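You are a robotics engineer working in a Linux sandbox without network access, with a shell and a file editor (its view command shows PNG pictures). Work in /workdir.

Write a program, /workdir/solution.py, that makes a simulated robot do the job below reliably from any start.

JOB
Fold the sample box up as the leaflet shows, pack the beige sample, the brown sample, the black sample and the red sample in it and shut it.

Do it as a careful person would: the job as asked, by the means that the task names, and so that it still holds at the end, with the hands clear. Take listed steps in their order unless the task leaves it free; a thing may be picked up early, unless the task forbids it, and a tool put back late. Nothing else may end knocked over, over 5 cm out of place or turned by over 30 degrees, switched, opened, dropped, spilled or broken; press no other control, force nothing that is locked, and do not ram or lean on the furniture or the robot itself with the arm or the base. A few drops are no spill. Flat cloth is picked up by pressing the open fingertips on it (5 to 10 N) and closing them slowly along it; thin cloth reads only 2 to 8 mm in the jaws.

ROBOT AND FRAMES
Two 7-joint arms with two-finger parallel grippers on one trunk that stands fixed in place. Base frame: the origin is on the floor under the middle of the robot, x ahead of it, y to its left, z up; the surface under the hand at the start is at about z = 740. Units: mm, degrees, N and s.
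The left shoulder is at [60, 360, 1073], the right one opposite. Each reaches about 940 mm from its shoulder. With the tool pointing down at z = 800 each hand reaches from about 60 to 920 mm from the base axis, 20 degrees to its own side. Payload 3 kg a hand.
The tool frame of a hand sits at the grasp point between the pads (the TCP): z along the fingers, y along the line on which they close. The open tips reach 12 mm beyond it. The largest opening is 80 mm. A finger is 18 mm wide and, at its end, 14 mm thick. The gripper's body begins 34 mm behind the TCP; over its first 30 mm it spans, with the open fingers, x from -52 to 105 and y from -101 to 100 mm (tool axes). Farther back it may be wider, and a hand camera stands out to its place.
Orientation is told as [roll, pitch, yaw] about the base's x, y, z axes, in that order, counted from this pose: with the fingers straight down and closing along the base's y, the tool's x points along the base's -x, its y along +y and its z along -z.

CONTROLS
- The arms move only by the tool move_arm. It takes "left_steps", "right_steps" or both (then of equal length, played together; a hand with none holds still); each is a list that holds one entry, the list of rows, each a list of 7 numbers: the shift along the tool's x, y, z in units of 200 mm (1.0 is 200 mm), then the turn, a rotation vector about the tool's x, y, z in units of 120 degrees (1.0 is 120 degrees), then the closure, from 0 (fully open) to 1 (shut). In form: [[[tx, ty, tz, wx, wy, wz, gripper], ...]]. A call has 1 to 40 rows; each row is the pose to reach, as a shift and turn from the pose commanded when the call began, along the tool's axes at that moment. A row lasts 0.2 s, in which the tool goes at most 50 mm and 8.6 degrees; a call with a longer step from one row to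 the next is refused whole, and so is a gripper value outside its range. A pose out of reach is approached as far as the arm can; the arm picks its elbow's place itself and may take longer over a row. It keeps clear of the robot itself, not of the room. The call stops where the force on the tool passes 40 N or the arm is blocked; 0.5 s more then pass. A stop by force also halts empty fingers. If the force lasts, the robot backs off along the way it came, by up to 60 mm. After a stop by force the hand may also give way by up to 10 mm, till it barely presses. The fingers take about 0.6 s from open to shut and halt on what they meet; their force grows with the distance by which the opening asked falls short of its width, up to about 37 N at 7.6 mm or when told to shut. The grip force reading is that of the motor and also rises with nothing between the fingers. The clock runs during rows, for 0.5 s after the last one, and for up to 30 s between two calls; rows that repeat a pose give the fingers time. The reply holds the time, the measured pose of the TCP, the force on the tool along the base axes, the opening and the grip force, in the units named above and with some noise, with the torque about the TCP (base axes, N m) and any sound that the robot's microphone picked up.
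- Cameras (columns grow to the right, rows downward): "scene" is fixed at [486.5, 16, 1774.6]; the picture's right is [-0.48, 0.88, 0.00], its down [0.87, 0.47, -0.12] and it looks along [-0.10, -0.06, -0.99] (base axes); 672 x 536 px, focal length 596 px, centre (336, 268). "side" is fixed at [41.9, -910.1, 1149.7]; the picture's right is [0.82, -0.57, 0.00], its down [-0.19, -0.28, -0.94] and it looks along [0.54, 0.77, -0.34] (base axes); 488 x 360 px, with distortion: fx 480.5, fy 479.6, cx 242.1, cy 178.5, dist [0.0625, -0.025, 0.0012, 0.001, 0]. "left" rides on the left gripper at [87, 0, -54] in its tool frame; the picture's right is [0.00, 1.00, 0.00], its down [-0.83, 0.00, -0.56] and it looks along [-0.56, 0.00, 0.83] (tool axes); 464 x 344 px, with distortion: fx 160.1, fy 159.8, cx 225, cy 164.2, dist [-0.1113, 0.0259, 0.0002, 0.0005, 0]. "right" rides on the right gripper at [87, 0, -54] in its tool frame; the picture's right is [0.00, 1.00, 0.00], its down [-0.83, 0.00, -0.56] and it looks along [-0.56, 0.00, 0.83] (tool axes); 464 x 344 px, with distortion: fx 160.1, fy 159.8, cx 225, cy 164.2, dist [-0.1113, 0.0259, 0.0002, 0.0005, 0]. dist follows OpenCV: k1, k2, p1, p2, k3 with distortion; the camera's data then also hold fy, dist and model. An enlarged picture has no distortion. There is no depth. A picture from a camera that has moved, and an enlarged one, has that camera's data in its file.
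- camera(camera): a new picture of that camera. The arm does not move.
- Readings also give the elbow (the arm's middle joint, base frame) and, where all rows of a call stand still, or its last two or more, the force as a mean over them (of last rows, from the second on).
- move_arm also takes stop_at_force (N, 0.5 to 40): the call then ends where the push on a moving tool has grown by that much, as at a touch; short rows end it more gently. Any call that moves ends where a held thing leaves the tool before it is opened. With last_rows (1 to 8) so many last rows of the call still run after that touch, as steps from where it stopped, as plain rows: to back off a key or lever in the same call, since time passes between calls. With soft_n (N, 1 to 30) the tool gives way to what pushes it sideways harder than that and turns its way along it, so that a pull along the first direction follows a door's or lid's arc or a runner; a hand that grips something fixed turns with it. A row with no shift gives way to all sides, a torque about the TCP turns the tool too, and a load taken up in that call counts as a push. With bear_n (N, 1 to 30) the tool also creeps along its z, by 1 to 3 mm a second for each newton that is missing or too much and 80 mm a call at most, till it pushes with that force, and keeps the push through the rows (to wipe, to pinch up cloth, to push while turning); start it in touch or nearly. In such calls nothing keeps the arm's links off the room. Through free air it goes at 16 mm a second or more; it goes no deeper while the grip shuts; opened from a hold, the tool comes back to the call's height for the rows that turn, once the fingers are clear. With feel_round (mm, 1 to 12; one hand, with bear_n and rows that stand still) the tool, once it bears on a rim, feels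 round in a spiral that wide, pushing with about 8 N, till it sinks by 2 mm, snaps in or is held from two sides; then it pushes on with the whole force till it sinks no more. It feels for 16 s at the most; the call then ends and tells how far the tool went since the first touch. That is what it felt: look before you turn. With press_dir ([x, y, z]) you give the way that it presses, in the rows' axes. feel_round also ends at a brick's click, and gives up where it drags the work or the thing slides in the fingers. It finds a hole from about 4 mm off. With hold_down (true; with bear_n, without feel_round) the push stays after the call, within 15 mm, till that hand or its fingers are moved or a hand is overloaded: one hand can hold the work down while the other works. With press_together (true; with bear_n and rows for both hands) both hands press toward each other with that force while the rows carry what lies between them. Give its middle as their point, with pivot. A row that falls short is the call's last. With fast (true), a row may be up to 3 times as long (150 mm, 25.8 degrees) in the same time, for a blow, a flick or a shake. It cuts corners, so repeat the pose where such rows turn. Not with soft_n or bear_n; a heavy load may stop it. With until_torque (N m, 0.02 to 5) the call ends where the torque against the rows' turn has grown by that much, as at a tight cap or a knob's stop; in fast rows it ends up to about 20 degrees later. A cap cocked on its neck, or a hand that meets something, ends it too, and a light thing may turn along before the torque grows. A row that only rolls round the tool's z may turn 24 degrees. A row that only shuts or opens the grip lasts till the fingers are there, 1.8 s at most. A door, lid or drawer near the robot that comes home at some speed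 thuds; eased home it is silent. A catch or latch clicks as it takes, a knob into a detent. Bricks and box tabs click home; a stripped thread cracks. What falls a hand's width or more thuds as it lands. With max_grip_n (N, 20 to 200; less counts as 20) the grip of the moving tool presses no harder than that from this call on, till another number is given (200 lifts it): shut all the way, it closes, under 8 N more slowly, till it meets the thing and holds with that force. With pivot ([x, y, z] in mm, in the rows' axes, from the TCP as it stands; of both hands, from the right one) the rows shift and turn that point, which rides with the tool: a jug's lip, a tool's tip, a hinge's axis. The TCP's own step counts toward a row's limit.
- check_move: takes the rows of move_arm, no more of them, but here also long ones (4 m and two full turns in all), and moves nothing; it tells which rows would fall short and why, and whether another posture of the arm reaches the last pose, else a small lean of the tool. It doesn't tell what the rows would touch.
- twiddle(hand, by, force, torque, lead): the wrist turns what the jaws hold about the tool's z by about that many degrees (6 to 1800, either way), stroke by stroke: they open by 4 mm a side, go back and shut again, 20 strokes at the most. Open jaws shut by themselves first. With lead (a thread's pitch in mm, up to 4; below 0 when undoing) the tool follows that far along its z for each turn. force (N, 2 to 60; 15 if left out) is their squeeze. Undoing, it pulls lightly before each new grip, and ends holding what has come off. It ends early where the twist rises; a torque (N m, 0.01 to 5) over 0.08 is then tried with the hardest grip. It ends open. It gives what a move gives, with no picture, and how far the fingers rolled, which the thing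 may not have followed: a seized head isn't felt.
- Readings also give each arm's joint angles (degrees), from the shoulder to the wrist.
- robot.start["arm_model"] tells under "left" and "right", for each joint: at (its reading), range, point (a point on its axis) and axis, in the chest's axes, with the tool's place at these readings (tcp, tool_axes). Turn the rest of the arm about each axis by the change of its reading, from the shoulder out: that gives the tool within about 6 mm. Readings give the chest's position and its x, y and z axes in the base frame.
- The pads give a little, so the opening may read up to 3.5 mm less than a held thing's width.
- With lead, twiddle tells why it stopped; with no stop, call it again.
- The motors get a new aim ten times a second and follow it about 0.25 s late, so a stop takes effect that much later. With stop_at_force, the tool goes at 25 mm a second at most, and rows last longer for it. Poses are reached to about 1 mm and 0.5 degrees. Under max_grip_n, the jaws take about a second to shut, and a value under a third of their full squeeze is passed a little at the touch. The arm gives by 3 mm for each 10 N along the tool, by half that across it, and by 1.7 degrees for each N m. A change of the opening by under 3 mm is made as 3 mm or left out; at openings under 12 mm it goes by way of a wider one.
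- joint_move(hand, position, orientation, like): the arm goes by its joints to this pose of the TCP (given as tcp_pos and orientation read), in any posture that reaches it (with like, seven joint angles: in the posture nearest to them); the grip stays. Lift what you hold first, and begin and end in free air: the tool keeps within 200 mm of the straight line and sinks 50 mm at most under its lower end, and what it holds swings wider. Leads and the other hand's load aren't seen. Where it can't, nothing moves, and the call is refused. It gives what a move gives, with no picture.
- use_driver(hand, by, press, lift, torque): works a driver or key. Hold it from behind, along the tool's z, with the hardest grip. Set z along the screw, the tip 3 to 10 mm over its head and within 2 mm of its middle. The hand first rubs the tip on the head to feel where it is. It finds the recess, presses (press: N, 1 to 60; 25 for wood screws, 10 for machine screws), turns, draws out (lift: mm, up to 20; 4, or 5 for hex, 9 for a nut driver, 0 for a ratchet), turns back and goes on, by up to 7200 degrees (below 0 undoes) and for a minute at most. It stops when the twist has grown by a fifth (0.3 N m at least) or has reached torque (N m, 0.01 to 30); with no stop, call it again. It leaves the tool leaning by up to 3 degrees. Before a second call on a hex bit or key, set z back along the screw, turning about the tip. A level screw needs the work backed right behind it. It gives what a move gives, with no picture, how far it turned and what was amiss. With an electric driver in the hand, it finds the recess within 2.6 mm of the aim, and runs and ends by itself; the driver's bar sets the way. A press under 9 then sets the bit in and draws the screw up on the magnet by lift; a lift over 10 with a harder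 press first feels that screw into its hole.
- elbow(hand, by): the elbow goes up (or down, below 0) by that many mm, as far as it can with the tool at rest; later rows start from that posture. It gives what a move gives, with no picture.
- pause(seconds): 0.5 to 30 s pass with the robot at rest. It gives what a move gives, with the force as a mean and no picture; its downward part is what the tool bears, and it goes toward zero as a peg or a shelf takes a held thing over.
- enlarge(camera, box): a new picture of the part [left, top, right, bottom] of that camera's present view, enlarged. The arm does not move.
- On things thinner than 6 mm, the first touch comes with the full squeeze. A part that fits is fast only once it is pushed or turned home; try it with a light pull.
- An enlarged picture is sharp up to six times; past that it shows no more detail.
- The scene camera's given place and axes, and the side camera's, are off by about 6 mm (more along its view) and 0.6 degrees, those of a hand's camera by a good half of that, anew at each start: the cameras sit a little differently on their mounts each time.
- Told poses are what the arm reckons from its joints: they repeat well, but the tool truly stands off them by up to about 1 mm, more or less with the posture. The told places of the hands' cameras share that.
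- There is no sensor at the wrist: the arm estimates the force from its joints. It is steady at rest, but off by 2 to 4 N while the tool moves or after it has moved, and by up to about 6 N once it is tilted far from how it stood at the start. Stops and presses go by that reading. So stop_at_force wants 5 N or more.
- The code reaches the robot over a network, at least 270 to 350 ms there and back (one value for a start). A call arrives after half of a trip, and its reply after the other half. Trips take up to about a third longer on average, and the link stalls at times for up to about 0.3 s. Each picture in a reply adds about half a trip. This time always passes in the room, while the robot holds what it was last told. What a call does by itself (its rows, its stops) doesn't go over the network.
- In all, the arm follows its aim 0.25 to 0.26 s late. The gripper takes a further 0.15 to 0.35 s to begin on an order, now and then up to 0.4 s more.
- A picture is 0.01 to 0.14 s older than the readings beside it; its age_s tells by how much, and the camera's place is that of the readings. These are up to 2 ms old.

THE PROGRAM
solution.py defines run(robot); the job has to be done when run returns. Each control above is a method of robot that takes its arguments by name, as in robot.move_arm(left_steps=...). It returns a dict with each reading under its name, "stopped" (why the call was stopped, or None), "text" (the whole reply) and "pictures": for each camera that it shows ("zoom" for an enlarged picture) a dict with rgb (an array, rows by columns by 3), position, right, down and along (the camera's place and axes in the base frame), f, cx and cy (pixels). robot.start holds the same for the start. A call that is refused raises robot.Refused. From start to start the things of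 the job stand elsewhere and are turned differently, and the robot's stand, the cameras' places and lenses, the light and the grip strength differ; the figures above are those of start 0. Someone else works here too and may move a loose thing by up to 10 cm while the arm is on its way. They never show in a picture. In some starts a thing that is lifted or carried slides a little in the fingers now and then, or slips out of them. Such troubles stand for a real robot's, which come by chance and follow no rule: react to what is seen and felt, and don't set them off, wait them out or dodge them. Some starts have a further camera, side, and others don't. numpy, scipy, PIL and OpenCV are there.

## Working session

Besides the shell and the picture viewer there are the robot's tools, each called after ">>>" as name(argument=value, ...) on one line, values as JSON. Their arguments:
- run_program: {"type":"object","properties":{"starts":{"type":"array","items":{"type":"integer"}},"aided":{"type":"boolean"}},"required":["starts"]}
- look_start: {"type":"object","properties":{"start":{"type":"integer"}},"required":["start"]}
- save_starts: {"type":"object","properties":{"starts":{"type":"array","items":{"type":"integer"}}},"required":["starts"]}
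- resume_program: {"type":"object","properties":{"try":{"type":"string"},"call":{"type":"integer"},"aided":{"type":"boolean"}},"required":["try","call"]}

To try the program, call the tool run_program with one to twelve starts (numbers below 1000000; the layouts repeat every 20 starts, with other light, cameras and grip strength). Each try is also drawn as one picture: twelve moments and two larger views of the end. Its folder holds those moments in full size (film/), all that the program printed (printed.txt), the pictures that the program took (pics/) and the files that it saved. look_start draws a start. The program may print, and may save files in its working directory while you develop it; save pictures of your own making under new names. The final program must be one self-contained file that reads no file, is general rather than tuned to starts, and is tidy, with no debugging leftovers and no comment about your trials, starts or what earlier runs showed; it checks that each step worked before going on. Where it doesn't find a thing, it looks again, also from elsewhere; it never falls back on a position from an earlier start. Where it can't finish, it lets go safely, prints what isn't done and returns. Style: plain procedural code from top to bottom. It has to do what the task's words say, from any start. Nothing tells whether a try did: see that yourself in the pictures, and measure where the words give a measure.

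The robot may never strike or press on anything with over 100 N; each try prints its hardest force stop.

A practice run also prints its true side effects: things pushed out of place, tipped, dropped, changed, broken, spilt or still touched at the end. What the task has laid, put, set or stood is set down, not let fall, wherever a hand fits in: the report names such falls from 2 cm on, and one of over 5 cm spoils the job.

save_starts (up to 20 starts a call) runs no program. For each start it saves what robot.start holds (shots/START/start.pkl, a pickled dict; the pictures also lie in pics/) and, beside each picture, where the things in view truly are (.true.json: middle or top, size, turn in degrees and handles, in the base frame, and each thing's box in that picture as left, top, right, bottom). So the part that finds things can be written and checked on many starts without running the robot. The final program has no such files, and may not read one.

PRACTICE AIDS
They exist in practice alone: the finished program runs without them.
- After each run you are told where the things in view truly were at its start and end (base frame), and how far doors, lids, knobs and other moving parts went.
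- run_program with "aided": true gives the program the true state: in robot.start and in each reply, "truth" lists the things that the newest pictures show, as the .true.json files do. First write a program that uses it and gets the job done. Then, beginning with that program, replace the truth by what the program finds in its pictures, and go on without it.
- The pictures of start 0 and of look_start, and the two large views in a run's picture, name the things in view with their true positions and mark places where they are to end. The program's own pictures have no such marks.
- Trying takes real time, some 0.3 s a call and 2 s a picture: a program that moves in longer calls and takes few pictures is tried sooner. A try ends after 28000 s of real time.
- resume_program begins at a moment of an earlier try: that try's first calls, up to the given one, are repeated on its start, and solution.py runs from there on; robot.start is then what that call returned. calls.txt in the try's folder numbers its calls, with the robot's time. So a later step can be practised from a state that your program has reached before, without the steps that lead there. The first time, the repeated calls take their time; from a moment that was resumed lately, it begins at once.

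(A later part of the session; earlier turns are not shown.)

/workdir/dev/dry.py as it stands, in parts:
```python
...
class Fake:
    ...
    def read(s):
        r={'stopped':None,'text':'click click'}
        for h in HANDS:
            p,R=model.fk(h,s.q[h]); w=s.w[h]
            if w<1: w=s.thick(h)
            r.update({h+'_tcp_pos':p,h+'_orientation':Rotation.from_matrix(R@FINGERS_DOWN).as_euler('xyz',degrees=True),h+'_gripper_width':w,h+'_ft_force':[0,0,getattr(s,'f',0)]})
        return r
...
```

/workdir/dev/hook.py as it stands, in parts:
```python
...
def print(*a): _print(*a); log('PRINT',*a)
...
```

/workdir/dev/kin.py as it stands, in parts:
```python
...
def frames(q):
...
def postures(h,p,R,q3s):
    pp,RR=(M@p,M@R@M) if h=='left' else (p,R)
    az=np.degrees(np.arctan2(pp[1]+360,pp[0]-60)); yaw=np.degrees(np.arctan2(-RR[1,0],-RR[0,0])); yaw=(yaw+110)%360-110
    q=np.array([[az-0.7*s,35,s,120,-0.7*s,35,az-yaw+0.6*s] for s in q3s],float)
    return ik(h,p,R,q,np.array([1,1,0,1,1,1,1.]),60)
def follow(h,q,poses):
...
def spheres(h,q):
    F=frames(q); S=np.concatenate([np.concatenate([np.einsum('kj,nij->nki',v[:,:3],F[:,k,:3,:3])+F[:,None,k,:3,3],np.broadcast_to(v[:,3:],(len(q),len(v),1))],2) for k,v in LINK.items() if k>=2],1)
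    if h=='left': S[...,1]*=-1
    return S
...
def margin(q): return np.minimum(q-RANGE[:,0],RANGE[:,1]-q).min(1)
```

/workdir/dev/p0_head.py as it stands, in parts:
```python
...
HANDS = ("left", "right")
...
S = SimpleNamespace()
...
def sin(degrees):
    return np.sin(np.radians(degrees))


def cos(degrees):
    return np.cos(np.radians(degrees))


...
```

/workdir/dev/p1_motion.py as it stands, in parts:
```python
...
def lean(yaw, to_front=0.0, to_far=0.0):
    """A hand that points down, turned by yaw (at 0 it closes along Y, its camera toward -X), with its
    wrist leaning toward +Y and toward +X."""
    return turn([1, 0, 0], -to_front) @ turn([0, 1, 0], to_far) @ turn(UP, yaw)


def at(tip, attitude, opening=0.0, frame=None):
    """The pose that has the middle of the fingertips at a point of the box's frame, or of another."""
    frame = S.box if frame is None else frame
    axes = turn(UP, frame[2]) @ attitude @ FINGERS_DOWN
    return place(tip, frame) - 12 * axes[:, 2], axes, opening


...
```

View /tmp/v.png

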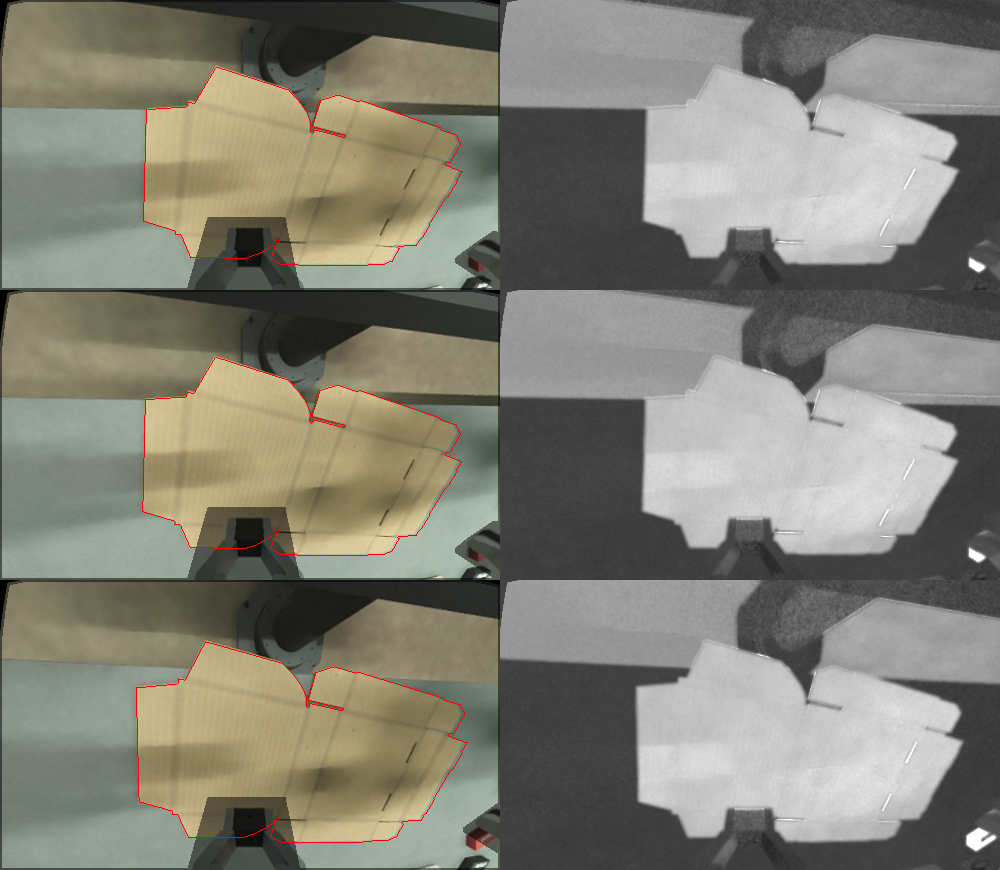

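```bash
cd /workdir && for r in 052_start19 051_start6 051_start4 051_start7 050_start0 050_start3; do echo "== $r"; awk '/==== stage 5/,/==== stage 6/' runs/$r/log.txt | grep -E "R\[|BEND" | sed -n 3,12p | cut -c1-150; done; cat dev/kin.py
```

```text
== 052_start19
[324] raise_back_wall:1150 672.2 R[-0. -316.2 105.9] F[1 1 0] w40.0 | 
[325] raise_back_wall:1151 674.1 R[0.3 -285.4 12.9] F[1 2 2] w40.0 | 
[326] raise_back_wall:1152 675.6 R[0.5 -284.7 13.3] F[1 4 3] w2.6 | flap=72 
[327] raise_back_wall:1156 681.8 R[-0.7 -124.9 201.5] F[2 -4 3] w2.7 | ebF=88 lid=15 flap=58 box[1.2 8.7 -1.5] 
[328] raise_back_wall:1157 685.3 R[0.4 -268.9 80.7] F[2 2 0] w2.6 | ebF=82 lid=0 flap=77 box[0.9 3.2 -0. ] 
[329] raise_back_wall:1158 687.0 R[0.2 -268.9 80.2] F[1 0 0] w50.1 | flap=75 box[1.2 4.2 -0.1] 
[330] raise_back_wall:1159 689.9 R[0.1 -329.7 150.7] F[0 1 1] w0.0 | box[1. 3.5 0.1] 
[331] stand_back_wall:1126 joint 691.9 R[0.3 -327.1 134.9] F[-1 2 1] w0.0 q[-79 76 77 116 -43 54 -72] | box[1.4 3.4 -0.1] 
[332] stand_back_wall:1127 693.8 R[-0.3 -310.2 46.6] F[0 2 1] w0.0 | box[1.6 4.2 -0.1] 
[333] stand_back_wall:1128 701.7 R[-0.1 -125.3 49. ] F[1 1 2] w0.0 | ebF=88 ebN=88 bw=66 lid=8 box[0.8 2. -0.2] 
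== 051_start6
[271] raise_back_wall:1126 571.0 R[-0. -315.4 105.5] F[2 1 1] w40.0 | box[-0. 1.6 -0.3] 
[272] raise_back_wall:1127 572.8 R[0.5 -286.2 13.6] F[3 -1 0] w40.0 | 
[273] raise_back_wall:1128 574.5 R[-0.3 -285.3 14.2] F[4 2 2] w2.5 | flap=72 
[274] raise_back_wall:1132 580.6 R[-0.3 -123.6 202.2] F[-3 -1 3] w2.5 | ebF=88 lid=15 flap=58 box[0.6 9.1 -1.7] 
[275] raise_back_wall:1133 584.0 R[-0.5 -268.6 80.2] F[0 3 0] w2.5 | ebF=83 lid=1 flap=78 
[276] raise_back_wall:1134 586.1 R[-0.8 -269. 80.1] F[1 2 1] w50.0 | box[0.7 4. -0.2] 
[277] raise_back_wall:1135 589.0 R[-0.5 -329.6 151.2] F[3 1 -1] w0.0 | box[0.4 3.5 -0.2] 
[278] raise_back_wall:1136 joint 591.1 R[-0.1 -326.7 124.3] F[4 0 0] w0.0 q[-104 76 78 145 -52 49 -68] | box[0.6 3.9 -0.5] 
[279] raise_back_wall:1137 593.0 R[-0.4 -306.8 45.9] F[2 0 1] w0.0 | box[0.7 4. -0.2] 
[280] raise_back_wall:1140 601.9 R[-0.7 -74.8 89.8] F[3 -3 4] w0.0 | ebF=90 bw=90 lid=14 box[-0.1 2.2 -0.5] 
== 051_start4
[267] raise_back_wall:1126 577.8 R[-0.3 -315.3 106. ] F[1 -1 0] w40.1 | 
[268] raise_back_wall:1127 579.7 R[-0.1 -285.4 13.8] F[1 -1 1] w40.1 | 
[269] raise_back_wall:1128 581.3 R[-0.1 -285.4 13.8] F[1 -1 1] w2.7 | 
[270] raise_back_wall:1132 587.3 R[-0. -125.3 201.1] F[2 -1 -1] w2.7 | lid=48 flap=50 
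[271] raise_back_wall:1133 590.9 R[-0.4 -269.9 80. ] F[0 -2 0] w2.7 | lid=15 flap=75 
[272] raise_back_wall:1134 592.7 R[-0.3 -269.8 80.2] F[0 -1 -1] w50.0 | 
[273] raise_back_wall:1135 595.6 R[0. -330.8 149.9] F[1 1 0] w0.0 | 
[274] raise_back_wall:1136 joint 597.9 R[-0.2 -327.2 124.6] F[0 -2 1] w0.0 q[-96 76 78 137 -49 51 -71] | 
[275] raise_back_wall:1137 599.7 R[0.1 -306.4 46.2] F[0 -2 0] w0.0 | 
[276] raise_back_wall:1140 606.2 R[2. -88.3 112.2] F[0 -2 0] w9.9 | bw=30 lid=81 box[0.9 6.1 -0.6] | 29 (right hand): passed its limit at 45 N 
== 051_start7
[265] raise_back_wall:1126 553.6 R[0.3 -315.6 105.8] F[0 0 -1] w40.2 | 
[266] raise_back_wall:1127 555.5 R[-0.7 -286. 13.4] F[-1 1 -1] w40.2 | 
[267] raise_back_wall:1128 556.9 R[-0.7 -285.6 13.6] F[-1 3 0] w2.7 | flap=72 
[268] raise_back_wall:1132 562.9 R[-0.4 -125.1 201.5] F[-1 1 1] w2.7 | ebF=86 lid=40 flap=52 box[0.3 2.2 -0.5] 
[269] raise_back_wall:1133 566.4 R[-0.2 -269.4 79.7] F[0 2 0] w2.7 | ebF=82 lid=12 flap=75 
[270] raise_back_wall:1134 568.2 R[-0.1 -269.4 79.7] F[1 2 0] w49.9 | 
[271] raise_back_wall:1135 571.2 R[0.2 -329.5 150.3] F[-1 3 -2] w0.0 | 
[272] raise_back_wall:1136 joint 573.2 R[0.4 -327. 124.5] F[-1 -1 -1] w0.0 q[-113 76 79 153 -55 52 -69] | 
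[273] raise_back_wall:1137 575.1 R[-0.1 -306.5 46.3] F[0 0 1] w0.0 | 
[274] raise_back_wall:1140 581.6 R[1.2 -82.1 107.1] F[-2 0 0] w2.7 | bw=39 lid=76 box[2.2 6.2 -0.4] | 29 (right hand): passed its limit at 53 N 
== 050_start0
== 050_start3
import numpy as np
from scipy.spatial.transform import Rotation as Rot
from model import RANGE,DH,M,SG,LINK,handboxes,handpts,boxdist
E7=np.eye(4); E7[:3,:3]=Rot.from_euler('z',135,degrees=True).as_matrix(); E7[2,3]=207
def frames(q):
    f=np.radians(q*SG+[0,0,0,0,0,180,45]); N=len(q)
    T=np.tile(np.eye(4),(N,1,1)); T[:,:3,3]=[60,-360,1073]; out=[]
    for k,(a,d,al) in enumerate(DH):
        ca,sa,c,s=np.cos(np.radians(al)),np.sin(np.radians(al)),np.cos(f[:,k]),np.sin(f[:,k])
        A=np.zeros((N,4,4)); A[:,0,0]=c; A[:,0,1]=-s; A[:,0,3]=a; A[:,1,0]=s*ca; A[:,1,1]=c*ca; A[:,1,2]=-sa; A[:,1,3]=-d*sa
        A[:,2,0]=s*sa; A[:,2,1]=c*sa; A[:,2,2]=ca; A[:,2,3]=d*ca; A[:,3,3]=1
        T=T@A; out.append(T)
    out.append(T@E7); return np.stack(out,1)
def ik(h,p,R,q,free=np.ones(7),it=30):
    if h=='left': p,R=M@p,M@R@M
    q=np.array(q,float)
    for k in range(it):
        F=frames(q); T=F[:,7]
        e=np.c_[(p-T[:,:3,3])/300,Rot.from_matrix(R@T[:,:3,:3].transpose(0,2,1)).as_rotvec()]
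        if np.abs(e).max()<3e-4: break
        z=F[:,:7,:3,2]; J=(np.concatenate([np.cross(z,T[:,None,:3,3]-F[:,:7,:3,3])/300,z],2)*(SG*free)[:,None])
        dq=(J@np.linalg.solve(J.transpose(0,2,1)@J+1e-4*np.eye(6),e[...,None]))[...,0]
        dq*=np.minimum(1,0.25/(np.abs(dq).max(1,keepdims=True)+1e-9)); q=np.clip(q+np.degrees(dq),RANGE[:,0],RANGE[:,1])
    return q,np.linalg.norm(e,axis=1)*300
def postures(h,p,R,q3s):
    pp,RR=(M@p,M@R@M) if h=='left' else (p,R)
    az=np.degrees(np.arctan2(pp[1]+360,pp[0]-60)); yaw=np.degrees(np.arctan2(-RR[1,0],-RR[0,0])); yaw=(yaw+110)%360-110
    q=np.array([[az-0.7*s,35,s,120,-0.7*s,35,az-yaw+0.6*s] for s in q3s],float)
    return ik(h,p,R,q,np.array([1,1,0,1,1,1,1.]),60)
def follow(h,q,poses):
    Q=[];E=[]; a=poses[0]
    for b in poses:
        rv=Rot.from_matrix(a[1].T@b[1]).as_rotvec(); n=max(1,int(np.linalg.norm(b[0]-a[0])/30+np.linalg.norm(rv)/0.2))
        for t in np.arange(1,n+1)/n:
            ps=(a[0]+(b[0]-a[0])*t,a[1]@Rot.from_rotvec(rv*t).as_matrix(),b[2])
            q,e=ik(h,ps[0],ps[1],q,it=6); Q.append((q,ps)); E.append(e)
        a=b
    return Q,np.max(E,0)
def spheres(h,q):
    F=frames(q); S=np.concatenate([np.concatenate([np.einsum('kj,nij->nki',v[:,:3],F[:,k,:3,:3])+F[:,None,k,:3,3],np.broadcast_to(v[:,3:],(len(q),len(v),1))],2) for k,v in LINK.items() if k>=2],1)
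    if h=='left': S[...,1]*=-1
    return S
def tobox(S,pose): return (boxdist(S[...,:3].reshape(-1,3),pose[0],pose[1],handboxes(pose[2])).min(1).reshape(S.shape[:2])-S[...,3]).min(1)
def handgap(a,b): return boxdist(handpts(a[2])@a[1].T+a[0],b[0],b[1],handboxes(b[2])).min()
def pairgap(ha,qa,pa,hb,qb,pb):
    A,B=spheres(ha,qa),spheres(hb,qb)
    D=(np.linalg.norm(A[:,None,:,None,:3]-B[None,:,None,:,:3],axis=4)-A[:,None,:,None,3]-B[None,:,None,:,3]).min((2,3))
    return np.minimum(D,np.minimum(tobox(A,pb)[:,None],tobox(B,pa)[None]))
def margin(q): return np.minimum(q-RANGE[:,0],RANGE[:,1]-q).min(1)
```

```bash
cd /workdir && grep -E "^\[12[34]\]" runs/052_start5/log.txt | cut -c100-420; cat > /tmp/b.py <<'E'
import sys; sys.path.insert(0,'/workdir/dev')
import numpy as np, model
np.set_printoptions(precision=0,suppress=True,linewidth=200)
J={int(l.split()[0]):np.array(l.split()[1:],float) for l in open('/workdir/runs/052_start5/joints.txt')}
for n in (123,124,125,126,127):
    q=J[n][16+6:16+13]; F=model.frames(q)
    print(n,q,'tcp',J[n][16:19],'elbow',J[n][29:32],'wrist',F[5][:3,3],'j7',F[6][:3,3])
    Sp=model.spheres('right',q)
    for k in (4,5,6,7):
        s=Sp[Sp[:,4]==k]; i=(s[:,0]-s[:,3]).argmin(); print('    link',k,s[i])
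E
python3 /tmp/b.py; ls shots/5/pics
```

```text
 hand out of reach, approached as far as the arm can: row 3 (row 3: the arm would meet the robot's body; short by 36.0 mm and 2.0 degrees)
hand out of reach, approached as far as the arm can: row 7 (row 7: joint 4 at its end (1 is at the shoulder); short by 10.0 mm and 0.0 degrees)
123 [-99.  24. 122. 174. -55.  23. -14.] tcp [ 290. -170.  866.] elbow [ 116. -457. 1380.] wrist [ 253. -266. 1065.] j7 [ 274. -181. 1071.]
    link 4 [  94. -410. 1399.   58.    4.]
    link 5 [ 151. -269. 1112.   36.    5.]
    link 6 [ 248. -265. 1064.   50.    6.]
    link 7 [ 279. -178. 1012.   45.    7.]
124 [-86.   1. 115. 174. -41.   0. -20.] tcp [ 288. -160.  822.] elbow [ 133. -327. 1390.] wrist [ 240. -258. 1018.] j7 [ 269. -176. 1027.]
    link 4 [ 106. -279. 1391.   58.    4.]
    link 5 [ 145. -230. 1072.   36.    5.]
    link 6 [ 235. -257. 1018.   50.    6.]
    link 7 [ 275. -171.  968.   45.    7.]
125 [-76.  -1. 118. 174. -20.  -1. -27.] tcp [ 271. -127.  820.] elbow [ 120. -300. 1388.] wrist [ 213. -221. 1015.] j7 [ 253. -143. 1025.]
    link 4 [  83. -260. 1388.   58.    4.]
    link 5 [ 123. -181. 1070.   36.    5.]
    link 6 [ 208. -219. 1015.   50.    6.]
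    link 7 [ 258. -139.  965.   45.    7.]
126 [-99.  36. 124. 174. -56.  35. -11.] tcp [ 282. -158.  899.] elbow [ 105. -519. 1355.] wrist [ 246. -259. 1096.] j7 [ 263. -173. 1104.]
    link 4 [  79. -478. 1382.   58.    4.]
    link 5 [ 143. -278. 1135.   36.    5.]
    link 6 [ 241. -258. 1096.   50.    6.]
    link 7 [ 268. -169. 1045.   45.    7.]
127 [-92.  51. 104. 162. -64.  57. -22.] tcp [ 363. -224.  903.] elbow [ 133. -596. 1287.] wrist [ 330. -306. 1109.] j7 [ 363. -225. 1110.]
    link 4 [ 120. -562. 1329.   58.    4.]
    link 5 [ 219. -434. 1213.   36.    5.]
    link 6 [ 326. -304. 1109.   50.    6.]
    link 7 [ 363. -225. 1050.   45.    7.]
000_left.json
000_left.png
000_left.true.json
000_right.json
000_right.png
000_right.true.json
000_scene.json
000_scene.png
000_scene.true.json
000_side.json
000_side.png
000_side.true.json
```

View /workdir/shots/5/pics/000_scene.png

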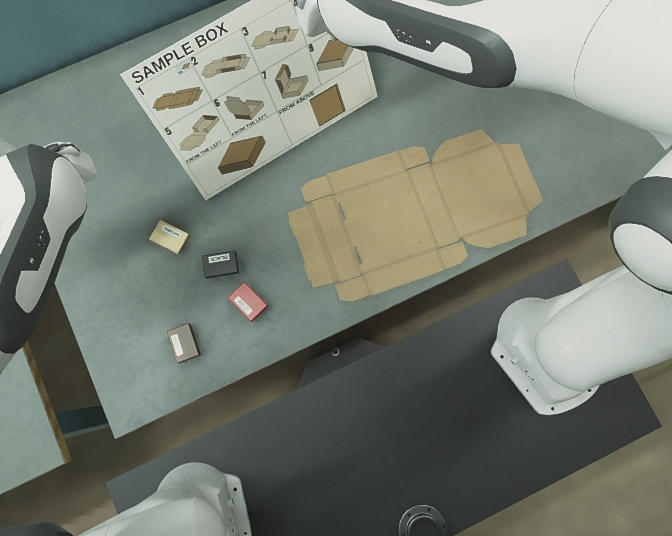

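```bash
cd /workdir && cat > /tmp/c.py <<'E'
import pickle,glob,numpy as np,json
from types import SimpleNamespace
MAPx=np.arange(150,1050,4.);MAPy=np.arange(-750,600,4.)
for d in sorted(glob.glob('runs/052_start*'))+['runs/051_start6','runs/050_start0','runs/050_start3']:
    try: s=pickle.load(open(d+'/state1.pkl','rb'))
    except Exception as e: print(d,'none'); continue
    L=s['to_leaflet']==0
    print(d,s['work'],[ (y,int(MAPx[L[:,int((y+750)/4)].argmax()]) if L[:,int((y+750)/4)].any() else None) for y in range(-400,250,50)])
t=json.load(open('shots/5/pics/000_scene.true.json'))
print([x for x in t if 'leaf' in x['name'] or 'stand' in x['name']])
E
python3 /tmp/c.py
```

```text
runs/052_start1 [395. -20.   0.] [(-400, 646), (-350, 638), (-300, 634), (-250, 634), (-200, 638), (-150, 638), (-100, 638), (-50, 634), (0, 634), (50, None), (100, None), (150, None), (200, None)]
runs/052_start12 [500. -20.   0.] [(-400, None), (-350, None), (-300, 806), (-250, 794), (-200, 782), (-150, 770), (-100, 758), (-50, 746), (0, 734), (50, 722), (100, 718), (150, 878), (200, None)]
runs/052_start13 [435. -20.   0.] [(-400, 726), (-350, 714), (-300, 702), (-250, 694), (-200, 690), (-150, 686), (-100, 674), (-50, 746), (0, None), (50, None), (100, None), (150, None), (200, None)]
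runs/052_start19 [645. -20.   0.] [(-400, 894), (-350, 910), (-300, 926), (-250, 934), (-200, 950), (-150, 962), (-100, 974), (-50, 990), (0, None), (50, None), (100, None), (150, None), (200, None)]
runs/052_start2 [555. -20.   0.] [(-400, 834), (-350, 830), (-300, 822), (-250, 814), (-200, 806), (-150, 798), (-100, 794), (-50, 950), (0, None), (50, None), (100, None), (150, None), (200, None)]
runs/052_start4 [515. -20.   0.] [(-400, 806), (-350, 802), (-300, 790), (-250, 778), (-200, 786), (-150, 778), (-100, 766), (-50, 758), (0, 746), (50, 838), (100, None), (150, None), (200, None)]
runs/052_start5 [360. -20.   0.] [(-400, None), (-350, 810), (-300, 638), (-250, 626), (-200, 622), (-150, 614), (-100, 610), (-50, 602), (0, 598), (50, 590), (100, 586), (150, None), (200, None)]
runs/052_start7 none
runs/051_start6 [495. -20.   0.] [(-400, 950), (-350, 802), (-300, 770), (-250, 766), (-200, 758), (-150, 754), (-100, 746), (-50, 738), (0, 734), (50, 726), (100, 738), (150, None), (200, None)]
runs/050_start0 [420. -20.   0.] [(-400, 626), (-350, 634), (-300, 642), (-250, 646), (-200, 654), (-150, None), (-100, None), (-50, None), (0, None), (50, None), (100, None), (150, None), (200, None)]
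runs/050_start3 [495. -20.   0.] [(-400, 958), (-350, 810), (-300, 802), (-250, 798), (-200, 774), (-150, 762), (-100, 750), (-50, 738), (0, 730), (50, 718), (100, 858), (150, None), (200, None)]Traceback (most recent call last):
  File "/tmp/c.py", line 10, in <module>
    print([x for x in t if 'leaf' in x['name'] or 'stand' in x['name']])
                                     ~^^^^^^^^
TypeError: string indices must be integers, not 'str'
```

```bash
cd /workdir && cat > /tmp/d.py <<'E'
import sys; sys.path.insert(0,'/workdir/dev')
exec(open('/workdir/dev/dry.py').read().split("if __name__")[0])
def ear(hand,across):
    along=1 if hand=='left' else -1
    def pad(inward, out, height, tilt=0):
        return at([across * (63.6 - inward), along * (78.2 + out), height], lean(-90 * along, 5 * along, across * tilt), 46)
    return [pad(-33, 44, 100, 6), pad(-33, 44, 13, 6)]+[pad(36 * sin(angle) - 5, 36 * cos(angle) + 10, 13, 6) for angle in (-10, 5, 20, 35, 50)]+ [pad(32, 24, 17, 3), pad(43, 10, 22)]+[pad(10 + 36 * sin(angle), 10 + 36 * cos(angle), 22) for angle in np.linspace(105, 155, 4)]+[pad(44, 0, 22), pad(44, 8, 100)]
for x,y in ((360,-20),(360,0),(395,-20)):
  S.box=np.array([x,y,0.])
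  for hand in HANDS:
    P=ear(hand,-1)
    Q,e=kin.postures(hand,P[0][0],P[0][1],np.arange(60,141,5.))
    # second family: by q2
    ok=e<1
    Q=Q[ok]
    if not len(Q): print(x,y,hand,'none'); continue
    W,E=kin.follow(hand,Q,P)
    m=np.min([kin.margin(q) for q,_ in W],0); q6=np.min([np.abs(q[:,5]) for q,_ in W],0)
    for q,a,b,c in zip(Q,E,m,q6):
        F=kin.frames(q[None])[0]; print(x,y,hand,q,'elbow',F[3,:3,3],'err %.0f margin %.0f q6 %.0f'%(a,b,c))
E
python3 /tmp/d.py
```

```text
360 -20 left [  5. -12.  60. 171.  42.  10. -65.] elbow [  30. -291. 1391.] err 20 margin 2 q6 3
360 -20 left [  1. -13.  65. 171.  46.  11. -68.] elbow [  23. -286. 1389.] err 24 margin 1 q6 3
360 -20 left [ -2. -14.  70. 170.  51.  12. -72.] elbow [  13. -280. 1386.] err 25 margin 0 q6 3
360 -20 left [ -6. -16.  75. 169.  57.  14. -76.] elbow [   0. -273. 1382.] err 289 margin 0 q6 0
360 -20 left [-10. -20.  80. 168.  63.  18. -80.] elbow [ -20. -264. 1375.] err 1 margin 6 q6 4
360 -20 left [-13. -27.  85. 167.  71.  24. -85.] elbow [ -55. -248. 1358.] err 0 margin 7 q6 14
360 -20 left [-60.  55.  90. 166. -89.  53.  18.] elbow [ 262. -541. 1255.] err 0 margin 8 q6 46
360 -20 left [-62.  31.  95. 166. -77.  31.  15.] elbow [ 207. -459. 1347.] err 0 margin 8 q6 22
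360 -20 left [-65.  22. 100. 167. -69.  22.  11.] elbow [ 178. -420. 1372.] err 0 margin 7 q6 12
360 -20 left [-69.  17. 105. 168. -64.  18.   7.] elbow [ 161. -400. 1381.] err 289 margin 0 q6 0
360 -20 left [-73.  15. 110. 169. -59.  16.   4.] elbow [ 150. -387. 1386.] err 289 margin 0 q6 0
360 -20 left [-77.  13. 115. 169. -55.  14.   1.] elbow [ 141. -378. 1389.] err 289 margin 0 q6 0
360 -20 left [-81.  12. 120. 170. -51.  13.  -1.] elbow [ 134. -372. 1391.] err 289 margin 0 q6 0
360 -20 left [-86.  11. 125. 170. -48.  12.  -3.] elbow [ 128. -366. 1392.] err 289 margin 0 q6 0
360 -20 left [-90.  10. 130. 171. -45.  11.  -6.] elbow [ 123. -361. 1393.] err 289 margin 0 q6 0
360 -20 left [-94.   9. 135. 171. -42.  10.  -8.] elbow [ 119. -357. 1394.] err 289 margin 0 q6 0
360 -20 left [-98.   9. 140. 172. -39.   9. -10.] elbow [ 114. -354. 1395.] err 290 margin 0 q6 0
360 -20 right [  2. -19.  65. 174.  63.  15. -84.] elbow [ -12. -288. 1383.] err 12 margin 0 q6 3
360 -20 right [ -2. -21.  70. 173.  67.  18. -86.] elbow [ -26. -280. 1378.] err 23 margin 0 q6 3
360 -20 right [ -6. -25.  75. 173.  72.  22. -89.] elbow [ -47. -269. 1368.] err 43 margin 0 q6 2
360 -20 right [ -9. -31.  80. 172.  77.  28. -92.] elbow [ -78. -256. 1350.] err 0 margin 2 q6 15
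360 -20 right [-12. -42.  85. 171.  84.  38. -95.] elbow [-126. -237. 1311.] err 0 margin 3 q6 31
360 -20 right [-73.  45.  95. 171. -86.  43.  12.] elbow [ 203. -546. 1300.] err 0 margin 3 q6 36
360 -20 right [-76.  33. 100. 172. -80.  31.  10.] elbow [ 179. -497. 1345.] err 0 margin 2 q6 20
360 -20 right [-79.  27. 105. 172. -75.  25.   7.] elbow [ 161. -465. 1365.] err 0 margin 2 q6 11
360 -20 right [-83.  22. 110. 173. -70.  20.   5.] elbow [ 148. -443. 1376.] err 275 margin 0 q6 1
360 -20 right [-87.  19. 115. 173. -66.  17.   2.] elbow [ 138. -428. 1383.] err 275 margin 0 q6 1
360 -20 right [-91.  17. 120. 174. -63.  15.   0.] elbow [ 130. -416. 1387.] err 276 margin 0 q6 1
360 0 left [  6. -14.  60. 173.  51.  11. -74.] elbow [  15. -293. 1389.] err 20 margin 1 q6 3
360 0 left [  2. -16.  65. 172.  55.  13. -77.] elbow [   6. -287. 1387.] err 25 margin 0 q6 3
360 0 left [ -2. -18.  70. 172.  60.  15. -80.] elbow [  -6. -280. 1383.] err 31 margin 0 q6 3
360 0 left [ -6. -21.  75. 171.  65.  18. -83.] elbow [ -23. -272. 1376.] err 37 margin 0 q6 3
360 0 left [ -9. -26.  80. 170.  71.  22. -87.] elbow [ -49. -260. 1364.] err 0 margin 4 q6 9
360 0 left [-13. -35.  85. 169.  79.  31. -91.] elbow [ -94. -242. 1336.] err 0 margin 5 q6 23
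360 0 left [-66.  61.  90. 168. -92.  58.  15.] elbow [ 249. -578. 1226.] err 0 margin 6 q6 51
360 0 left [-67.  39.  95. 169. -82.  37.  14.] elbow [ 211. -506. 1323.] err 0 margin 5 q6 31
360 0 left [-70.  28. 100. 169. -75.  27.  11.] elbow [ 182. -459. 1359.] err 0 margin 5 q6 16
360 0 left [-74.  22. 105. 170. -70.  21.   8.] elbow [ 164. -432. 1374.] err 284 margin 0 q6 0
360 0 left [-78.  18. 110. 171. -65.  18.   5.] elbow [ 151. -415. 1382.] err 284 margin 0 q6 0
360 0 left [-82.  16. 115. 171. -61.  16.   3.] elbow [ 142. -403. 1386.] err 284 margin 0 q6 0
360 0 left [-86.  14. 120. 172. -58.  14.   0.] elbow [ 134. -394. 1389.] err 284 margin 0 q6 0
360 0 left [-90.  13. 125. 172. -54.  12.  -2.] elbow [ 127. -387. 1391.] err 284 margin 0 q6 0
360 0 left [-95.  12. 130. 173. -51.  11.  -5.] elbow [ 122. -381. 1393.] err 284 margin 0 q6 0
360 0 left [-99.  12. 135. 173. -48.  11.  -7.] elbow [ 117. -375. 1394.] err 284 margin 0 q6 0
360 0 left [-103.   11.  140.  174.  -44.   10.   -9.] elbow [ 112. -371. 1395.] err 285 margin 0 q6 0
360 0 right [  6. -14.  60. 173.  51.  11. -74.] elbow [  15. -293. 1389.] err 20 margin 1 q6 3
360 0 right [  2. -16.  65. 172.  55.  13. -77.] elbow [   6. -287. 1387.] err 25 margin 0 q6 3
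360 0 right [ -2. -18.  70. 172.  60.  15. -80.] elbow [  -6. -280. 1383.] err 31 margin 0 q6 3
360 0 right [ -6. -21.  75. 171.  65.  18. -83.] elbow [ -23. -272. 1376.] err 37 margin 0 q6 3
360 0 right [ -9. -26.  80. 170.  71.  22. -87.] elbow [ -49. -260. 1364.] err 0 margin 4 q6 9
360 0 right [-13. -35.  85. 169.  79.  31. -91.] elbow [ -94. -242. 1336.] err 0 margin 5 q6 23
360 0 right [-66.  61.  90. 168. -92.  58.  15.] elbow [ 249. -578. 1226.] err 0 margin 6 q6 51
360 0 right [-67.  39.  95. 169. -82.  37.  14.] elbow [ 211. -506. 1323.] err 0 margin 5 q6 31
360 0 right [-70.  28. 100. 169. -75.  27.  11.] elbow [ 182. -459. 1359.] err 0 margin 5 q6 16
360 0 right [-74.  22. 105. 170. -70.  21.   8.] elbow [ 164. -432. 1374.] err 284 margin 0 q6 0
360 0 right [-78.  18. 110. 171. -65.  18.   5.] elbow [ 151. -415. 1382.] err 284 margin 0 q6 0
360 0 right [-82.  16. 115. 171. -61.  16.   3.] elbow [ 142. -403. 1386.] err 284 margin 0 q6 0
360 0 right [-86.  14. 120. 172. -58.  14.   0.] elbow [ 134. -394. 1389.] err 284 margin 0 q6 0
360 0 right [-90.  13. 125. 172. -54.  12.  -2.] elbow [ 127. -387. 1391.] err 284 margin 0 q6 0
360 0 right [-95.  12. 130. 173. -51.  11.  -5.] elbow [ 122. -381. 1393.] err 284 margin 0 q6 0
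360 0 right [-99.  12. 135. 173. -48.  11.  -7.] elbow [ 117. -375. 1394.] err 284 margin 0 q6 0
360 0 right [-103.   11.  140.  174.  -44.   10.   -9.] elbow [ 112. -371. 1395.] err 285 margin 0 q6 0
395 -20 left [ -4.  -8.  60. 169.  29.   9. -62.] elbow [  64. -289. 1392.] err 41 margin 0 q6 0
395 -20 left [ -8.  -8.  65. 168.  34.   9. -65.] elbow [  59. -284. 1391.] err 22 margin 6 q6 0
395 -20 left [-12.  -9.  70. 168.  38.  10. -68.] elbow [  52. -279. 1389.] err 41 margin 0 q6 0
395 -20 left [-15. -11.  75. 167.  43.  11. -72.] elbow [  44. -273. 1387.] err 29 margin 4 q6 0
395 -20 left [-19. -13.  80. 166.  49.  13. -76.] elbow [  33. -265. 1384.] err 19 margin 0 q6 2
395 -20 left [-23. -17.  85. 165.  57.  16. -82.] elbow [  14. -252. 1378.] err 0 margin 9 q6 7
395 -20 left [-59.  32.  90. 163. -76.  31.  10.] elbow [ 215. -460. 1342.] err 0 margin 11 q6 25
395 -20 left [-62.  18.  95. 164. -62.  19.   2.] elbow [ 174. -401. 1376.] err 0 margin 10 q6 11
395 -20 left [-66.  13. 100. 166. -55.  15.  -3.] elbow [ 158. -380. 1384.] err 297 margin 0 q6 1
395 -20 left [-70.  11. 105. 166. -49.  13.  -7.] elbow [ 148. -368. 1387.] err 298 margin 0 q6 1
395 -20 left [-74.   9. 110. 167. -45.  12. -10.] elbow [ 141. -360. 1389.] err 298 margin 0 q6 1
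395 -20 left [-78.   8. 115. 167. -41.  11. -13.] elbow [ 135. -354. 1391.] err 298 margin 0 q6 1
395 -20 left [-82.   7. 120. 168. -37.  10. -16.] elbow [ 131. -350. 1392.] err 298 margin 0 q6 1
395 -20 left [-86.   7. 125. 168. -34.  10. -18.] elbow [ 127. -346. 1392.] err 298 margin 0 q6 1
395 -20 left [-91.   6. 130. 168. -31.   9. -20.] elbow [ 123. -343. 1393.] err 298 margin 0 q6 1
395 -20 left [-95.   6. 135. 169. -29.   9. -22.] elbow [ 120. -340. 1393.] err 298 margin 0 q6 1
395 -20 left [-99.   6. 140. 169. -26.   9. -23.] elbow [ 117. -337. 1394.] err 298 margin 0 q6 1
395 -20 right [ -3. -12.  60. 171.  49.  11. -81.] elbow [  36. -287. 1390.] err 6 margin 2 q6 2
395 -20 right [ -7. -14.  65. 171.  53.  12. -84.] elbow [  29. -281. 1388.] err 12 margin 1 q6 2
395 -20 right [-11. -15.  70. 170.  58.  14. -87.] elbow [  19. -273. 1385.] err 17 margin 1 q6 3
395 -20 right [-15. -18.  75. 169.  63.  17. -90.] elbow [   5. -263. 1380.] err 21 margin 0 q6 2
395 -20 right [-19. -23.  80. 169.  69.  21. -94.] elbow [ -16. -248. 1370.] err 0 margin 5 q6 9
395 -20 right [-22. -31.  85. 168.  76.  29. -98.] elbow [ -55. -224. 1347.] err 0 margin 6 q6 19
395 -20 right [-71.  55.  90. 167. -89.  51.   8.] elbow [ 222. -576. 1256.] err 0 margin 7 q6 45
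395 -20 right [-73.  32.  95. 167. -78.  30.   5.] elbow [ 187. -491. 1344.] err 0 margin 7 q6 22
395 -20 right [-76.  23. 100. 168. -70.  22.   1.] elbow [ 166. -448. 1369.] err 0 margin 6 q6 10
395 -20 right [-80.  18. 105. 169. -64.  18.  -3.] elbow [ 153. -424. 1380.] err 311 margin 0 q6 0
395 -20 right [-84.  16. 110. 170. -59.  15.  -6.] elbow [ 143. -409. 1385.] err 311 margin 0 q6 0
395 -20 right [-88.  14. 115. 171. -55.  13.  -9.] elbow [ 136. -398. 1388.] err 311 margin 0 q6 0
395 -20 right [-92.  12. 120. 171. -51.  12. -12.] elbow [ 130. -390. 1390.] err 311 margin 0 q6 0
395 -20 right [-96.  11. 125. 172. -48.  11. -14.] elbow [ 125. -383. 1392.] err 311 margin 0 q6 0
395 -20 right [-100.   11.  130.  172.  -44.   10.  -17.] elbow [ 121. -378. 1393.] err 311 margin 0 q6 0
395 -20 right [-104.   10.  135.  172.  -40.    9.  -19.] elbow [ 117. -373. 1394.] err 311 margin 0 q6 0
395 -20 right [-108.   10.  140.  173.  -37.    9.  -22.] elbow [ 113. -368. 1395.] err 311 margin 0 q6 0
```

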